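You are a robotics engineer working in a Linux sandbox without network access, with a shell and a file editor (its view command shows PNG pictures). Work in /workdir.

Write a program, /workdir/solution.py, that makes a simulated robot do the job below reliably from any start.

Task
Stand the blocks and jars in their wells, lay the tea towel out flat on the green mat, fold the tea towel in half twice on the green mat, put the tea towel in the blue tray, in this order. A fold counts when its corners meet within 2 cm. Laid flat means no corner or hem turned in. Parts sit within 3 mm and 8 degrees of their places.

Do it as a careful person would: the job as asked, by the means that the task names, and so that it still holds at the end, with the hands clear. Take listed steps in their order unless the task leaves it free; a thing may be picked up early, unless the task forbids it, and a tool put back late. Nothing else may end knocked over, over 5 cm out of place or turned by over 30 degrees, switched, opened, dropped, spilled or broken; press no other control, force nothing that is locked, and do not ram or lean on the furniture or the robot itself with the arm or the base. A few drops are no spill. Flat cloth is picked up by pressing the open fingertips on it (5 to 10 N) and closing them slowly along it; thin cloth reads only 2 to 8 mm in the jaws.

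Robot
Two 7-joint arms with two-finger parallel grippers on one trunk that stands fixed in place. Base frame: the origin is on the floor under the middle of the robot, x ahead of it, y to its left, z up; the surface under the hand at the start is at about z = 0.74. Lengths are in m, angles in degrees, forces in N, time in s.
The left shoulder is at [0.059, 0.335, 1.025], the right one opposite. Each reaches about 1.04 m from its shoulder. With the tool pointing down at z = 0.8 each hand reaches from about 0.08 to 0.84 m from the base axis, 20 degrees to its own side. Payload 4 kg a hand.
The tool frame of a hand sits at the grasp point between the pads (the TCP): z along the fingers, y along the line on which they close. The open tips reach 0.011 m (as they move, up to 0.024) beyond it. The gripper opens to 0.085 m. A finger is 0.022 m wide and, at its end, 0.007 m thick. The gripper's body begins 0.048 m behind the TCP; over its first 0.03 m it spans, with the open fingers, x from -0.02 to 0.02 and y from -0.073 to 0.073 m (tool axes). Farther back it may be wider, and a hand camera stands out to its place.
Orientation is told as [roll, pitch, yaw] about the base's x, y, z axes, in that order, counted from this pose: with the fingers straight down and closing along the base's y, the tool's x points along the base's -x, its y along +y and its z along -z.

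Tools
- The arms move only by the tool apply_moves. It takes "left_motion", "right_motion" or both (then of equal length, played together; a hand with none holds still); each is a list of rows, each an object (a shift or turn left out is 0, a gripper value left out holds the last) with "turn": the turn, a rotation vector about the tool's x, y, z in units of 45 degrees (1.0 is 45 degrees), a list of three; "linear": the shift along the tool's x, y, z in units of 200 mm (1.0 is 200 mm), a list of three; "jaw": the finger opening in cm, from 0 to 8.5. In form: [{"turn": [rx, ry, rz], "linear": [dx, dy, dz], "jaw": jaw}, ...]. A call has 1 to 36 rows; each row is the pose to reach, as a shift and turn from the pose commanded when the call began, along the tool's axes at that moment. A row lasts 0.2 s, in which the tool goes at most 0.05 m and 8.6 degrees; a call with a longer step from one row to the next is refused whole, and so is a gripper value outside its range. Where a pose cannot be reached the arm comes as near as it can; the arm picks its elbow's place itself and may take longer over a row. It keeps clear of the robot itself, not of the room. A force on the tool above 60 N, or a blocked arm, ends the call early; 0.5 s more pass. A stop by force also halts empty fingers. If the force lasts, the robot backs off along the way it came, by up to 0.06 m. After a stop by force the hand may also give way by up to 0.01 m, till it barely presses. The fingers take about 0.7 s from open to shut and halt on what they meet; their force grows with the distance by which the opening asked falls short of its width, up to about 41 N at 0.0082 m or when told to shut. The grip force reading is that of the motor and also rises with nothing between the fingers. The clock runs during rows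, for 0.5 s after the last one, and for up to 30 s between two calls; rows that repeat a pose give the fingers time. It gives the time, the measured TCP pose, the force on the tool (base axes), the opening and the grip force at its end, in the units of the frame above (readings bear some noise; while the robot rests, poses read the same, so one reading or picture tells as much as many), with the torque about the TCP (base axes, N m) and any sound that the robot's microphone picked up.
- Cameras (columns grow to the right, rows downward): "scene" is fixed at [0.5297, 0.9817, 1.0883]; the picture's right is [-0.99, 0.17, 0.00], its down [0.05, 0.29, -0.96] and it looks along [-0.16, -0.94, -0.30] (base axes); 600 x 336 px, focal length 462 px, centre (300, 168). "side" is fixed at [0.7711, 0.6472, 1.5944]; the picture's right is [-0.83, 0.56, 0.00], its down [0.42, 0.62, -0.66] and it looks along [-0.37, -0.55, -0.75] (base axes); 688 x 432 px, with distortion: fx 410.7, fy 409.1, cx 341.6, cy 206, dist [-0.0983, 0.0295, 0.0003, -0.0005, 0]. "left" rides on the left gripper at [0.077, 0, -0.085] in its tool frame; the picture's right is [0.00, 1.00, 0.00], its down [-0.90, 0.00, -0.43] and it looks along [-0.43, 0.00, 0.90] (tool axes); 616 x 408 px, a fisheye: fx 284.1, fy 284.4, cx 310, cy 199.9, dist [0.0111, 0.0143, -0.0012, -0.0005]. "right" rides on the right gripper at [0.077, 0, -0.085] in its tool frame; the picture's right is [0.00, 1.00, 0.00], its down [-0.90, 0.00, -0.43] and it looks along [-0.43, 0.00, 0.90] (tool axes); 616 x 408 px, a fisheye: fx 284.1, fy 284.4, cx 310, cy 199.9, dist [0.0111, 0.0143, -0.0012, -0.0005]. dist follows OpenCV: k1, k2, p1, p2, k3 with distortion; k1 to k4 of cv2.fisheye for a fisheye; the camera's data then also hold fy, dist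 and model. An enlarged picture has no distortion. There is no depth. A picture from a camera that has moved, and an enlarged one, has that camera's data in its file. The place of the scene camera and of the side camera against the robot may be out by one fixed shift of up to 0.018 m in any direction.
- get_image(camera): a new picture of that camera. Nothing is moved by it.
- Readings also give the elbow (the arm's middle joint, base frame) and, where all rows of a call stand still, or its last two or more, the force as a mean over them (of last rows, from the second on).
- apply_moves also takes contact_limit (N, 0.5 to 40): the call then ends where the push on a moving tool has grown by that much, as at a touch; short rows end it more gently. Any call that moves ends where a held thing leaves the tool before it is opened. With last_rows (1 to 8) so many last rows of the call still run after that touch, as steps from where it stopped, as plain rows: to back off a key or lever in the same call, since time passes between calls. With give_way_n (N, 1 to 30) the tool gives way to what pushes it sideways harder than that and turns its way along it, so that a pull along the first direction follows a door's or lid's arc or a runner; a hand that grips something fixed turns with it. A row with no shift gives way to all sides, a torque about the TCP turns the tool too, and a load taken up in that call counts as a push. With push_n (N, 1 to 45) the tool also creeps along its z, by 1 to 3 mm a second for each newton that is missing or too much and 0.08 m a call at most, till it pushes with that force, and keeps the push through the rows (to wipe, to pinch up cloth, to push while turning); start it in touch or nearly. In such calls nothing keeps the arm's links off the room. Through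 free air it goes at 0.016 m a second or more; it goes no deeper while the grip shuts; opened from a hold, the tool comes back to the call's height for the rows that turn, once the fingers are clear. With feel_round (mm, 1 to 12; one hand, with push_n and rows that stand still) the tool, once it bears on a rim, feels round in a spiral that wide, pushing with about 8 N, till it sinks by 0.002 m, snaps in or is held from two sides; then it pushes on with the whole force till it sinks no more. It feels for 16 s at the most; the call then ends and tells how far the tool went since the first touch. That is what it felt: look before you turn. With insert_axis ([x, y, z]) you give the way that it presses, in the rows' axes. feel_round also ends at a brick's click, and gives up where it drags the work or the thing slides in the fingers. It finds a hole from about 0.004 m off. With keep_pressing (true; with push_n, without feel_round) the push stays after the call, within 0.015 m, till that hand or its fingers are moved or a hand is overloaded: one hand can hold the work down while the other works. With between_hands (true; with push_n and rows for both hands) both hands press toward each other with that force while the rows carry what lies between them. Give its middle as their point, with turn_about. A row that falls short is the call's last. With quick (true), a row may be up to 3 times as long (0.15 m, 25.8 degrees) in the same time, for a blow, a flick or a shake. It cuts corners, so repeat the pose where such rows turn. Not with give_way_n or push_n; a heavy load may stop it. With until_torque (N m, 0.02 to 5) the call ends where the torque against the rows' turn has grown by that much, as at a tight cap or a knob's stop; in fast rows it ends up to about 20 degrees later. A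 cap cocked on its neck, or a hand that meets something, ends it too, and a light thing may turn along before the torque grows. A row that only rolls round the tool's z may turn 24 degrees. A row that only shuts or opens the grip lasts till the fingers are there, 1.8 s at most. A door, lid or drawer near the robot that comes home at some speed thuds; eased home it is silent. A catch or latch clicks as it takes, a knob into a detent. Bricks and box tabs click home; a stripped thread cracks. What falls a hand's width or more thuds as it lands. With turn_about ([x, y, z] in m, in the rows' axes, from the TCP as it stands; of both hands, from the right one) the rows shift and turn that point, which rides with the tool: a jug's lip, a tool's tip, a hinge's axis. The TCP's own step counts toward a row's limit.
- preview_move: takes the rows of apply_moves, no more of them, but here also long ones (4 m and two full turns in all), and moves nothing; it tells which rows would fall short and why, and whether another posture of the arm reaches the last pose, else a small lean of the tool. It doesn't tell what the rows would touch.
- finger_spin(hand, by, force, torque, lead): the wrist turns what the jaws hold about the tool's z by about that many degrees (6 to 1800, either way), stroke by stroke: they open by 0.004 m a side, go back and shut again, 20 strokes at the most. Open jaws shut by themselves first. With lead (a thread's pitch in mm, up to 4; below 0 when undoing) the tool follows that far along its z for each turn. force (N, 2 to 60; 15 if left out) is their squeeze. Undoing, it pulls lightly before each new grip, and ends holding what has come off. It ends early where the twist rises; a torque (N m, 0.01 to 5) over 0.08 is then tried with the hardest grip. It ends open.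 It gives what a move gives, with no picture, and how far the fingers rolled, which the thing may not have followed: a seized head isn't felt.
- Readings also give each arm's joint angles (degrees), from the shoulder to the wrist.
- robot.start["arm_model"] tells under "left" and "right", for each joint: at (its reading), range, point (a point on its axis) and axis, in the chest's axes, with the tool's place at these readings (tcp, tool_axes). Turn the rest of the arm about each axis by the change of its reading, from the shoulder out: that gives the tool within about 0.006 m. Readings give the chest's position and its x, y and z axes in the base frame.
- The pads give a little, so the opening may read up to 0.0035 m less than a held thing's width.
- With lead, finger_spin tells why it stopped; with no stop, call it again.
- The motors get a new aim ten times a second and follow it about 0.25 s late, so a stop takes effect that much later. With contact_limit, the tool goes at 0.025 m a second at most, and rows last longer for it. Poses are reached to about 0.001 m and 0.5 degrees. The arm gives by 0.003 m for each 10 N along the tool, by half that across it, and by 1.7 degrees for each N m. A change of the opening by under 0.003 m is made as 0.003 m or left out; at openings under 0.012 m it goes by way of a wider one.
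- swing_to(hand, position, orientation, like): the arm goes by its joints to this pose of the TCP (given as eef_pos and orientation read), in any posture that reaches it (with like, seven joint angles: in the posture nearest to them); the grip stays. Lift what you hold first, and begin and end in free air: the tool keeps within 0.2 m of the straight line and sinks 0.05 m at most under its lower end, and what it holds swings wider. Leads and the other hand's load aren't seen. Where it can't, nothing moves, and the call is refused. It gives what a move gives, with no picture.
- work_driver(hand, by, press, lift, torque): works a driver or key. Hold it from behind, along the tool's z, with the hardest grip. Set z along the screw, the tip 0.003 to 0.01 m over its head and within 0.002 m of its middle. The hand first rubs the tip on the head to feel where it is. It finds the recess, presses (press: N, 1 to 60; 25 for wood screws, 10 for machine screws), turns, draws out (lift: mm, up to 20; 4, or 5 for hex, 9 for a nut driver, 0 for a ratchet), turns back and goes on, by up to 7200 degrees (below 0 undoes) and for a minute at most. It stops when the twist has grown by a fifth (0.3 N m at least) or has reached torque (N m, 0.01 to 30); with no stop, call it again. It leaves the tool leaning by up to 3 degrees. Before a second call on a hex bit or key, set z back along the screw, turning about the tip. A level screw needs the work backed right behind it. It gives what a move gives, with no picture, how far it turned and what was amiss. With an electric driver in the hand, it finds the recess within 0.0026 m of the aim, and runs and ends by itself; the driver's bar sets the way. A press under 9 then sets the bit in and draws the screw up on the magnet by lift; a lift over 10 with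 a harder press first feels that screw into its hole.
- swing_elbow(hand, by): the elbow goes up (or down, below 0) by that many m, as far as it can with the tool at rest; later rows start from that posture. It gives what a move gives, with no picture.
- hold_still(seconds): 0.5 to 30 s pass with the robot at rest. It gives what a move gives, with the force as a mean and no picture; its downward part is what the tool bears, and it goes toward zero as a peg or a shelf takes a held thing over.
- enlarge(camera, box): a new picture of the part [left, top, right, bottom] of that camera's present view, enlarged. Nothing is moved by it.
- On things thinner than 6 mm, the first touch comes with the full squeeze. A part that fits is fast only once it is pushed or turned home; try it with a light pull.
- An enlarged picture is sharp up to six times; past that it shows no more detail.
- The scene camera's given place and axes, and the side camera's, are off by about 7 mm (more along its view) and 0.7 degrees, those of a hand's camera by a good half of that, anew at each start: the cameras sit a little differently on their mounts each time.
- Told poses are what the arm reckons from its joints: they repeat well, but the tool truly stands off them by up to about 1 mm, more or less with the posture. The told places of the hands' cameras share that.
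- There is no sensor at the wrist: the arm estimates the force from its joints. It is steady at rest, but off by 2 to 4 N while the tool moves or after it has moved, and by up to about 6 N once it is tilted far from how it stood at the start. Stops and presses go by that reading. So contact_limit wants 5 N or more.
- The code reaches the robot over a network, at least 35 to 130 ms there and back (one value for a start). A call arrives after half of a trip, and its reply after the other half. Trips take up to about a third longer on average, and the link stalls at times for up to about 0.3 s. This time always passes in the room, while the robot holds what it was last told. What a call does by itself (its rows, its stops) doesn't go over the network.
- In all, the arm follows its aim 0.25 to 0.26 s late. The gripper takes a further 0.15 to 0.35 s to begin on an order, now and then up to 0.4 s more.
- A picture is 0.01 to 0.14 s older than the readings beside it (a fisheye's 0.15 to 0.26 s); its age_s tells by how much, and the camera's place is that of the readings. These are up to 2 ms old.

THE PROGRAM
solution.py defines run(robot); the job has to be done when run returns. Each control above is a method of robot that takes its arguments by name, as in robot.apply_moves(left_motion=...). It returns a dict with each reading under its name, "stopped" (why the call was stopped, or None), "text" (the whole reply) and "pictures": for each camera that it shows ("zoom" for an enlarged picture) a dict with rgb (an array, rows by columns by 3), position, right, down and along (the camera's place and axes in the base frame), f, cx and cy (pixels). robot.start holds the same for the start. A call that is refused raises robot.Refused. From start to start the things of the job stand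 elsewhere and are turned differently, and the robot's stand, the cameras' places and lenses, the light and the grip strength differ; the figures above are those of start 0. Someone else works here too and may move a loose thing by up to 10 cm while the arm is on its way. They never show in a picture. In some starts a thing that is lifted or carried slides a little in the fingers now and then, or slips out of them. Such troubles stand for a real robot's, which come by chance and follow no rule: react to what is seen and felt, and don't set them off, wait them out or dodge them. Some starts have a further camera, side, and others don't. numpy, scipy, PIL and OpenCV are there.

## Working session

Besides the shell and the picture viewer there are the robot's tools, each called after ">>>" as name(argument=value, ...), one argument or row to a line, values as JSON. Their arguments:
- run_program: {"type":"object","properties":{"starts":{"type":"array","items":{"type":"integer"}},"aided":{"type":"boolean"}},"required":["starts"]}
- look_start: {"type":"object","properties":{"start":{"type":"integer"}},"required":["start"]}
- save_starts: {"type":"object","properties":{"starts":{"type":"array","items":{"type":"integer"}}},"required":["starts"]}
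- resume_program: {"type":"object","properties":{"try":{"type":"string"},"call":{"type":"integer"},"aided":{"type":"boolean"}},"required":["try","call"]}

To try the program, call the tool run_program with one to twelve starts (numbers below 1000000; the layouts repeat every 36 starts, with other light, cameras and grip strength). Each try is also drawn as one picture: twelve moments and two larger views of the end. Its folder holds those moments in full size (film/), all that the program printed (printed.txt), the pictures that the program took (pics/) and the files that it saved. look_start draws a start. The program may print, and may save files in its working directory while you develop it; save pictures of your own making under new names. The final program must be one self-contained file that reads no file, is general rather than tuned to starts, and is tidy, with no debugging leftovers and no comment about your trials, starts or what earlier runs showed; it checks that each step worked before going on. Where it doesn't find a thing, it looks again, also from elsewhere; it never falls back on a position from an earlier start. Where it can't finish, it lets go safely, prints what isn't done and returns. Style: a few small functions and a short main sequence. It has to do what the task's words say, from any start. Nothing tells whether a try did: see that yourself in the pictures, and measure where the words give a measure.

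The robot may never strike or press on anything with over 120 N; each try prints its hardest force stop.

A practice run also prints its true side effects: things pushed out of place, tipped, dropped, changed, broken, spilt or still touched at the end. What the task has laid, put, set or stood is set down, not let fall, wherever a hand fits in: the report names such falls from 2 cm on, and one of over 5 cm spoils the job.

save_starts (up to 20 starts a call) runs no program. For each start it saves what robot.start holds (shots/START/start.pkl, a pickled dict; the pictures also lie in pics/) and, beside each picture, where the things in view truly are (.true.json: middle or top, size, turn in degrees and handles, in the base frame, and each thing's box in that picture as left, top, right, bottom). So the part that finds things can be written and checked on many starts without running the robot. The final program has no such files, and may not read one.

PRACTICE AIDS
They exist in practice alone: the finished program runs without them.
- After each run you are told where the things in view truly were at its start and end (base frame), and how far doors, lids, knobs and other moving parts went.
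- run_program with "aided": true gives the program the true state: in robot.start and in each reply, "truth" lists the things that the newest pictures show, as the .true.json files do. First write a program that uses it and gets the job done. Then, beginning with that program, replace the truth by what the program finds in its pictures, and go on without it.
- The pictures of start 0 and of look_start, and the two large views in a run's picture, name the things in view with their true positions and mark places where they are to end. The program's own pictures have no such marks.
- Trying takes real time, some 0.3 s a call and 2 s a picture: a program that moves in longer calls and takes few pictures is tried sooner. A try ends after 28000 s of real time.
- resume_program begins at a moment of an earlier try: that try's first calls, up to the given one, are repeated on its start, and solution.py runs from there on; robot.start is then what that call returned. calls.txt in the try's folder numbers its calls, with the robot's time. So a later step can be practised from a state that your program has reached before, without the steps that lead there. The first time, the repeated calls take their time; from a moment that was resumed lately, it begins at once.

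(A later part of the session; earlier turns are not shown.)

```bash
cd /workdir && cp solution.py final_095.py && rm -rf src_095 && cp -r src src_095 && python3 -c "import solution" && wc -l solution.py && cat /tmp/stub.py | head -80
```

```text
1946 solution.py
import sys,glob,json; sys.path.insert(0,'/workdir')
from solution import *
import solution as S
def pic(f):
    d=json.load(open(f[:-4]+'.json')); d={k:np.array(v) if isinstance(v,list) else v for k,v in d.items()}; d['rgb']=cv2.imread(f)[...,::-1].copy(); return d
r='/workdir/runs/087_start253/pics/'
v=View(pic(r+'005_zoom.png')); gain=MAT_COLOUR/np.median(v.rgb[green_patch(v)],0)
mat=Frame(np.array([0.4032,0.1198]),0.0); mount=np.r_[np.radians([0.1,-0.03,0.1]),0.0037,-0.0022,-0.0066]
class A:
    def __init__(s): s.p={h:PARKED[h] for h in HANDS}
    def pose(s,h): return s.p[h]
    def width(s,h): return 0.03
    def travel(s,h,p): s.p[h]=p; print('  travel',h,p.pos.round(3))
    def go(s,g,**k):
        for h,p in g.items(): s.p[h]=p[-1] if isinstance(p,list) else p
    move=go
    def play(s,g,**k):
        for h,p in g.items(): print('  play',h,len(p),p[0].pos.round(3),p[-1].pos.round(3),p[-1].jaw,k); s.p[h]=p[-1]
w=TowelWork.__new__(TowelWork); w.arms=A(); w.mat=mat; w.tray=Frame(mat.place(0,-0.42),0); w.bed=mat; w.square={}; w.led=mat.ahead
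for n,done in (('126',['pull','relay']),('126',['pull','relay','miss']),('137',['pull','relay','miss']),('137',['pull','relay','miss','roll','miss'])):
  for f in sorted(glob.glob(r+'*zoom.png')):
    if f.endswith(n+'_zoom.png'):
        try: t=Towel(View(pic(f),mount,gain),mat,mat.middle)
        except Trouble as e: print(n,e); continue
        st=w.next_step(t,done); print(n,done,[(round(h.fault*1000),mat.local(h.worst).round(3)) for h in t.hems],st and st[0])
        if st and st[0] in('wipe','roll'): st[1]()
```

```bash
cd /workdir && diff final_094.py solution.py
```

```text
1117c1117
< STRIPE_INSET = 0.019
---
> STRIPE_INSET, CORNER_GAP = 0.019, 0.021
1270c1270
<                 and (size == ONCE_FOLDED or np.linalg.norm(self.top_corner()[1]) < slack))
---
>                 and (size == ONCE_FOLDED or np.linalg.norm(self.top_corner()[1]) < CORNER_GAP))
1273c1273,1275
<         """On the twice folded towel: the top layer's corner, found by its print, and the way from it to the outline's."""
---
>         """On the twice folded towel: the top layer's corner, found by its print, and the way from it to the outline's.
> 
>         If the stripe does not show in its place, the corner is turned back and counts as lying by the pumpkin."""
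1278c1280
<         scan = pumpkin + 0.04 * line + np.arange(0, 0.09, 0.001)[:, None] * outward
---
>         scan = pumpkin + 0.04 * line + np.arange(0, 0.063, 0.001)[:, None] * outward
1370,1371c1372,1373
< LAYINGS = ("pull", "lay", "relay", "turn", "roll")
< MOST_STEPS, MOST_ATTEMPTS = 24, 2
---
> LAYINGS = ("pull", "lay", "relay", "turn")
> MOST_STEPS, MOST_ATTEMPTS = 36, 2
1666,1671d1667
<     def hand_for(self, place):
<         """The hand on whose side a place lies; the other one gets out of the way."""
<         hand = "left" if self.bed.local(place)[1] > 0 else "right"
<         park(self.arms, OTHER[hand])
<         return hand
< 
1682,1691c1678,1680
<         self.sweep({self.hand_for(hem.worst): stroke(start, outward, -180, 1)}, max(filter(has_room, np.linspace(2, 6, 17)), default=2))
< 
<     def roll_out(self, towel, hem):
<         """Presses well inside a side that is turned under and draws the cloth inward, so that the side rolls out."""
<         outward = self.mat.left * np.sign((hem.worst - towel.middle) @ self.mat.left)
<         hand = self.hand_for(hem.worst)
<         self.touch_down({hand: Pinch(towel.edge(towel.middle, outward) - 0.1 * outward, self.mat.ahead, width=0.08)})
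<         shifts = (0, 0, 0, *np.linspace(0, 0.08, 14))
<         self.arms.play({hand: [self.arms.pose(hand).moved(at(-outward * shift, 0)) for shift in shifts]}, push_n=5)
<         self.rise(0.06, [hand])
---
>         hand = "left" if self.bed.local(hem.worst)[1] > 0 else "right"
>         park(self.arms, OTHER[hand])
>         self.sweep({hand: stroke(start, outward, -180, 1)}, max(filter(has_room, np.linspace(2, 6, 17)), default=2))
1715a1705,1708
>     def is_curled(self, hems):
>         """Whether one short side of the towel is turned in from hem to hem."""
>         return all(hem.fault > 0.018 for hem in hems) and abs(sum(self.bed.local(hem.worst)[1] for hem in hems)) > 0.32
> 
1726c1719,1720
<         allowed = 0.013 if done.count("turn") > 4 else 0.012 if slides > 2 else 0.009
---
>         may_wipe, is_late = wipes < 4 and not misses and not mishaps, done.count("turn") > 4 or self.steps_left < 6
>         allowed = 0.013 if is_late else 0.012 if slides > 2 else 0.009
1729c1723
<             if towel.shear() < 0.007 or done.count("turn") > 2 or mishaps:
---
>             if towel.shear() < 0.002 or is_late or mishaps:
1734c1728
<             if 0.013 < hem.fault < 0.065 and misses < 2 and wipes < 6 and not mishaps:
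---
>             if 0.013 < hem.fault < 0.065 and may_wipe:
1738,1745c1732,1737
<         if hems and slides + mishaps - wipes < (5 if fault < max(allowed, 0.012) else 1 if fault < 0.026 and not misses else 0):
<             return "slide", lambda: self.slide(max(hems, key=lambda hem: hem.fault + max(map(np.linalg.norm, self.shifts_for(hem)))))
<         is_curled = bool(hems) and hems[0].fault > 0.018 and abs(sum(self.bed.local(hem.worst)[1] for hem in hems)) > 0.32
<         if 0.012 < fault < (0.065 if laid == "relay" or is_curled else 0.026) and not mishaps:
<             if misses < 1 + bool(wipes) and wipes < 6:
<                 return "wipe", lambda: self.wipe(towel, hems[1])
<             if is_curled and laid != "roll":
<                 return "roll", lambda: self.roll_out(towel, hems[1])
---
>         most_slides = 5 if fault < max(allowed, 0.012) else 1 if fault < 0.026 and not misses else 0
>         if hems and slides + mishaps < most_slides + wipes:
>             hem = max(hems, key=lambda hem: hem.fault + max(map(np.linalg.norm, self.shifts_for(hem))))
>             return "slide", lambda: self.slide(hem)
>         if 0.012 < fault < 0.02 and may_wipe:
>             return "wipe", lambda: self.wipe(towel, hems[1])
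1749,1750c1741,1744
<         if self.can_lay_by(ends) and towel.area > 0.06 and lays < 7 and mishaps < 2:
<             return "turn" if misses else "relay" if hems else "lay", lambda: self.lay_by_hem(*ends, turn_over=bool(misses))
---
>         if self.can_lay_by(ends) and towel.area > 0.06 and lays < 6 and mishaps < 2:
>             if misses or (hems and fault >= 0.02 and (laid == "relay" or self.is_curled(hems))):
>                 return "turn", lambda: self.lay_by_hem(*ends, turn_over=True)
>             return "relay" if hems else "lay", lambda: self.lay_by_hem(*ends)
1912d1905
<         return towel
1947,1948c1940,1941
<         towel = TowelWork(arms, eyes, mat).finish()
<         print("The job is done." if towel.is_folded_to(TWICE_FOLDED, 0.022) else "Not sure that the towel's corners meet within 2 cm.")
---
>         TowelWork(arms, eyes, mat).finish()
>         print("The job is done.")
```

```bash
cd /workdir && sed -i "s/w.square={};/w.square={}; w.steps_left=36;/" /tmp/stub.py && timeout 100 python3 /tmp/stub.py 2>&1 | tail -20; sed -n 1700,1946p solution.py
```

```text
126 ['pull', 'relay'] [(30, array([-0.08 ,  0.274])), (29, array([0.072, 0.27 ]))] turn
126 ['pull', 'relay', 'miss'] [(30, array([-0.08 ,  0.274])), (29, array([0.072, 0.27 ]))] turn
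137 ['pull', 'relay', 'miss'] [(36, array([-0.089,  0.312])), (31, array([0.064, 0.299]))] turn
137 ['pull', 'relay', 'miss', 'roll', 'miss'] [(36, array([-0.089,  0.312])), (31, array([0.064, 0.299]))] turn
    def is_on_bed(self, hem):
        return hem.length > TOWEL_LONG - 0.01 and all(
            (np.abs(self.mat.local(tip.place)) < MAT_SIZE / 2 - 0.002).all() and abs(self.bed.local(tip.place)[1]) < TOWEL_LONG / 2 + 0.014
            for tip in hem.ends)

    def is_curled(self, hems):
        """Whether one short side of the towel is turned in from hem to hem."""
        return all(hem.fault > 0.018 for hem in hems) and abs(sum(self.bed.local(hem.worst)[1] for hem in hems)) > 0.32

    def can_lay_by(self, ends):
        return bool(ends) and self.can_reach(dict(zip(HANDS, map(corner_pinch, ends))))

    def next_step(self, towel, done):
        """Names what the towel needs next to lie flat on the mat, with the action for it; None if it lies so."""
        hems = sorted(towel.hems, key=lambda hem: hem.fault)
        fault = hems[1].fault if hems else np.inf
        laid = next((step for step in reversed(done) if step in LAYINGS), None)
        slides, wipes, misses = (count_since(done, LAYINGS, step) for step in ("slide", "wipe", "miss"))
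        mishaps, lays = count_since(done, ("slide", *LAYINGS), "mishap"), count_since(done, ["pull"], *LAYINGS)
        may_wipe, is_late = wipes < 4 and not misses and not mishaps, done.count("turn") > 4 or self.steps_left < 6
        allowed = 0.013 if is_late else 0.012 if slides > 2 else 0.009
        if fault < allowed and len(towel.seen) == len(PRINT) and all(map(self.is_on_bed, hems)):
            # Sheared this way, the lower layer of the first fold juts out by about what it loses round the second.
            if towel.shear() < 0.002 or is_late or mishaps:
                return None
            return "turn", lambda: self.lay_by_hem(*hems[0].ends, turn_over=True)
        if hems and laid == "turn":
            hem = min(hems, key=lambda hem: hem.outward @ self.led)
            if 0.013 < hem.fault < 0.065 and may_wipe:
                return "wipe", lambda: self.wipe(towel, hem)
            if self.can_lay_by(hem.ends) and mishaps < 2:
                return "relay", lambda: self.lay_by_hem(*hem.ends)
        most_slides = 5 if fault < max(allowed, 0.012) else 1 if fault < 0.026 and not misses else 0
        if hems and slides + mishaps < most_slides + wipes:
            hem = max(hems, key=lambda hem: hem.fault + max(map(np.linalg.norm, self.shifts_for(hem))))
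            return "slide", lambda: self.slide(hem)
        if 0.012 < fault < 0.02 and may_wipe:
            return "wipe", lambda: self.wipe(towel, hems[1])
        tips = [tip for tip in towel.tips if self.mat.local(tip.place)[0] > -0.202]
        ends = hems[0].ends if hems and hems[0].fault < 0.02 else towel.long_hem(tips) or ()
        ends = sorted(ends, key=lambda tip: -tip.place @ self.mat.left)
        if self.can_lay_by(ends) and towel.area > 0.06 and lays < 6 and mishaps < 2:
            if misses or (hems and fault >= 0.02 and (laid == "relay" or self.is_curled(hems))):
                return "turn", lambda: self.lay_by_hem(*ends, turn_over=True)
            return "relay" if hems else "lay", lambda: self.lay_by_hem(*ends)
        holds = self.holds_on(towel, tips)
        return "pull", lambda: self.pull_out(*holds[mishaps // 2 % len(holds)])

    def flatten(self):
        done, towel = [], self.survey()
        while step := self.next_step(towel, done):
            if not self.steps_left:
                raise Trouble("the towel does not lie flat")
            name, action = step
            self.steps_left -= 1
            print(f"Flattening the towel: {name}.")
            try:
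                action()
            except Trouble as trouble:
                print(f"Trying again: {trouble}.")
                name = "mishap"
                self.put_down()
            before, towel = towel, self.survey()
            done.append("miss" if name == "wipe" and not towel.is_flatter_than(before) else name)
        return towel

    def put_down(self):
        """After a mishap, lowers onto the mat whatever cloth the hands still hold, and lets go."""
        poses = {hand: self.arms.pose(hand) for hand in HANDS if 0.0009 < self.arms.width(hand) < 0.015}
        for hand in HANDS:
            if hand not in poses:
                self.arms.set_jaws({hand: 0.035})
                park(self.arms, hand)
        middle = np.mean([pose.pos for pose in poses.values()] or [np.zeros(3)], axis=0)
        if middle[2] > TOUCH_Z + 0.03:
            path = at(self.bed.place(-0.04), max(middle[2], 0.95)), at(self.bed.place(0.08), TOUCH_Z + 0.015)
            self.arms.move({hand: [reachable(hand, Pose(point + at(pose.pos - middle, 0), pose.yaw)) for point in path]
                            for hand, pose in poses.items()}, step=0.025)
        if poses:
            self.release(poses)

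    def check_fold(self, size):
        towel = self.survey()
        if not towel.is_folded_to(size, 0.024 if size == ONCE_FOLDED else 0.03):
            raise Trouble("the corners of a fold do not meet")
        return towel

    def fold_across(self, towel):
        """Pinches both long hems at their middles, lifts the towel so that it hangs double and lays it down."""
        near, centre, far = towel.seen[towel.own[:, 0] == 0]
        way, across, pinches = -self.mat.left, unit(far - near), {}
        # On a far mat both hands lean alike, which keeps the near one clear of the far one's arm.
        lean = across * np.degrees(np.arcsin(max(centre[0] - 0.46, 0) / HAND_LENGTH))
        for hand, motif in (("left", far), ("right", near)):
            outward = unit(motif - centre)
            # A leaning fingertip touches with its rear corner, which belongs close to the hem.
            inset = 0.015 - np.clip(0.002 * lean @ outward, 0, 0.008)
            pinches[hand] = Pinch(towel.edge(motif, outward) - inset * outward - 0.0005 * way, left_of(across), width=0.043, lean=lean)
        self.pinch(pinches, 10)
        self.rise(0.26)
        crease = max(-TOWEL_LONG / 4 - self.mat.middle[1], 0.02 - MAT_SIZE[1] / 2, self.tray_edge + 0.045)
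        self.drape(self.mat.place(np.clip(0.48 - self.mat.middle[0], -0.01, 0.02), crease), way, self.mat.ahead, 0.222, 0.32,
                   lean=lean, lead=0.08)
        self.release()
        return self.check_fold(ONCE_FOLDED)

    def shift(self, by):
        self.arms.go({hand: reachable(hand, self.arms.pose(hand).moved(by)) for hand in HANDS}, step=0.012)

    def is_left_behind(self, hand, outward):
        """Whether cloth still lies on the mat where the fingers have just peeled an edge up."""
        below = self.arms.pose(hand).pos[:2]
        spots = [at(below + out * outward + SIDE[hand] * aside * self.mat.left, TABLE_Z)
                 for out, aside in product(np.linspace(0.038, 0.056, 7), np.linspace(-0.026, 0.004, 11))]
        view = self.eyes[hand].picture(spots[0], 20)
        pixels = view.project(np.array(spots))
        colours = sample(cv2.GaussianBlur(view.rgb, (0, 0), 1.5), pixels[sample(view.clear, pixels) > 0.5])
        return np.any(cloth_colours(colours, view), axis=0).sum() > 0.3 * max(len(colours), 10)

    def lay_edge(self, outward, hands=HANDS, gathered=PINCH):
        """Lets the gathered edge spring open, pins it with one finger of each hand and sweeps the other over it."""
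        poses = {hand: self.arms.pose(hand) for hand in hands}
        self.arms.play({hand: [pose.moved(at(outward * 0.036 * share, 0), jaw=0.08 * share) for share in OPENING]
                        for hand, pose in poses.items()})
        self.rise(0.045, hands)
        self.sweep({hand: stroke(pose.pos[:2] + 0.007 * outward, outward, pose.yaw, 4) for hand, pose in poses.items()},
                   (gathered + 0.005) / STROKE)

    def lift_far_edge(self, towel):
        """Peels up both layers of the far edge, and tries again if one stays behind; gives the towel as it lay."""
        for attempt in range(5):
            pinches = pinches_on_far_edge(towel)
            outward = -pinches["right"].way
            self.pinch(pinches, 13)
            self.shift(at(-0.035 * outward, 0.05))
            is_loose = attempt < 2 and self.arms.width("left") > pinches["left"].thickest
            if not any([self.is_left_behind(hand, outward) for hand in HANDS]) and not is_loose:
                return towel
            self.shift(at(0.04 * outward, -0.034))
            self.lay_edge(outward)
            towel = self.check_fold(ONCE_FOLDED)
        raise Trouble("the layers of the towel could not be picked up together")

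    def fold_again(self, towel):
        """Takes the far edge of the once folded towel over in an arc and lays it on the near edge."""
        towel = self.lift_far_edge(towel)
        (middle, line), paths = towel.frame(), {}
        near, far = (towel.edge(middle + end * 0.13 * left_of(line), line) for end in (1, -1))
        outward = unit(near - far)
        for hand in HANDS:
            pose = self.arms.pose(hand)
            # The upper layers creep toward the closed end when the towel is drawn along, so they start a little ahead.
            end = towel.edge(pose.pos[:2], outward) - (PINCH - 0.004) * outward + 0.001 * line
            lean = pose.lean - (pose.lean @ outward) * outward
            paths[hand] = [reachable(hand, Pose(at(end - back * outward, TOUCH_Z + height), pose.yaw, lean)) for back, height in ARC]
        self.arms.go(paths, step=0.015)
        self.check_hold(HANDS)
        self.lay_edge(outward)
        return self.check_fold(TWICE_FOLDED)

    def take_closed_end(self, towel):
        """Pinches all four layers at the closed end, anew if the grip is too thick; gives the towel's line and the pinch."""
        park(self.arms, "left")
        for aside, width in END_PINCHES:
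            middle, line = towel.frame()
            pinch = edge_pinch(towel.edge(middle + aside * left_of(line), -line), line, -180, width, 0.0094)
            self.pinch({"right": pinch}, int(width / 0.0037))
            if self.arms.width("right") < 0.0098 or (aside, width) == END_PINCHES[-1]:
                return line, aside, width
            self.rise(0.015, ["right"])
            self.lay_edge(-line, ["right"], width)
            towel = self.look("right", middle)

    def along_tray(self, stations, aside, yaw):
        """Takes the right hand through stations along the tray, each with its height and the lean of the fingers."""
        self.arms.go({"right": [reachable("right", Pose(at(self.tray.place(-aside, left), TOUCH_Z + height), yaw, -self.tray.left * lean))
                                for left, height, lean in stations]}, step=0.012)
        self.check_hold(["right"])

    def into_tray(self, towel):
        """Draws the folded towel steeply over the rim by its closed end, and lays that end on the opposite rim.

        The hand leans with the rising cloth; otherwise the bend in the jaws would open and draw the top layer back."""
        line, aside, width = self.take_closed_end(towel)
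        self.rise(0.04, ["right"])
        here = self.arms.pose("right")
        yaw, start = here.yaw + wrap(heading(self.tray.left) - heading(line)), self.tray.local(here.pos[:2])[1]
        self.along_tray(((start - 0.04, 0.085, 12), (0.135, 0.125, 27)), aside / 2, yaw)
        shift = tray_shift(self.eyes["right"].picture(self.arms.pose("right").pos, 60), self.tray)
        if np.linalg.norm(shift) > 0.012:
            self.tray = Frame(self.tray.middle + shift, self.tray.turn)
        self.along_tray(((0.135, 0.125, 27), (0.10, 0.15, 35), (0.01, 0.15, 40)), aside / 2, yaw)
        self.along_tray(((width - 0.136, 0.11, 35), (width - 0.186, 0.075, 20), (width - 0.196, 0.05, 5)), aside / 2, yaw)
        self.arms.play({"right": [self.arms.pose("right").moved(at(-0.012 * share * self.tray.left, 0), jaw=0.08 * share)
                                  for share in OPENING]})
        self.rise(0.05, ["right"])
        with suppress(Trouble):
            self.tray = self.find_tray()
        towel = self.look("right", self.tray.middle, TRAY_FLOOR + 0.008)
        for _ in range(2):
            self.slide_home(towel)
            towel = self.look("right", self.tray.middle, TRAY_FLOOR + 0.008)
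            if max(map(self.gap_to_tray, towel.rim)) < 0.01 and not 0.011 < towel.top_corner()[1] @ self.tray.left < 0.035:
                break
        if max(map(self.gap_to_tray, towel.rim)) > 0.01 or not towel.is_folded_to(TWICE_FOLDED, 0.032):
            raise Trouble("the towel does not lie folded in the tray")

    def slide_home(self, towel):
        """Presses on the towel near its corners and slides it up to the tray's end wall, which evens up the layers."""
        near, far = (towel.rim[np.argmax(towel.rim @ (self.tray.left + end * self.tray.ahead))] for end in (-1, 1))
        across, behind = unit(far - near), towel.top_corner()[1] @ self.tray.left
        press = Pinch((near + far) / 2 - 0.07 * left_of(across), across, width=0.07)
        self.touch_down({"right": press})
        here, end = self.arms.pose("right"), 0.132 + (min(behind, 0.02) if 0.008 < behind < 0.035 else -0.01)
        goal = here.moved(at(self.tray.place(0, end - 0.07) - press.middle, 0), yaw=here.yaw + wrap(self.tray.turn - heading(across)))
        self.arms.play({"right": [here.toward(goal, share) for share in (0, 0, *np.linspace(0, 1, 24))]}, push_n=4)
        self.rise(0.06, ["right"])

    def finish(self):
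        """Flattens, folds and puts away the towel, and begins again from flat if a later step goes wrong."""
        for attempt in range(1, MOST_ATTEMPTS + 1):
            try:
                towel = self.fold_again(self.fold_across(self.flatten()))
                self.tray = self.find_tray()
                return self.into_tray(towel)
            except Trouble as trouble:
                self.put_down()
                if attempt == MOST_ATTEMPTS or not self.steps_left:
                    raise
                print(f"Trying again: {trouble}.")


# ---------------------------------------------------------------- the job

def run(robot):
    arms, to_do = Arms(robot), ["seating the blocks and jars", "folding the towel and putting it in the tray"]
    try:
        eyes, mat = set_up_eyes(arms)
        PartsWork(arms, eyes[HAND], mat).fill_wells()
        to_do.pop(0)
        TowelWork(arms, eyes, mat).finish()
        print("The job is done.")
    except Trouble as trouble:
        print(f"Not done: {' and '.join(to_do)}, since {trouble}.")
    for hand in HANDS:
        with suppress(Trouble):
            park(arms, hand)
```

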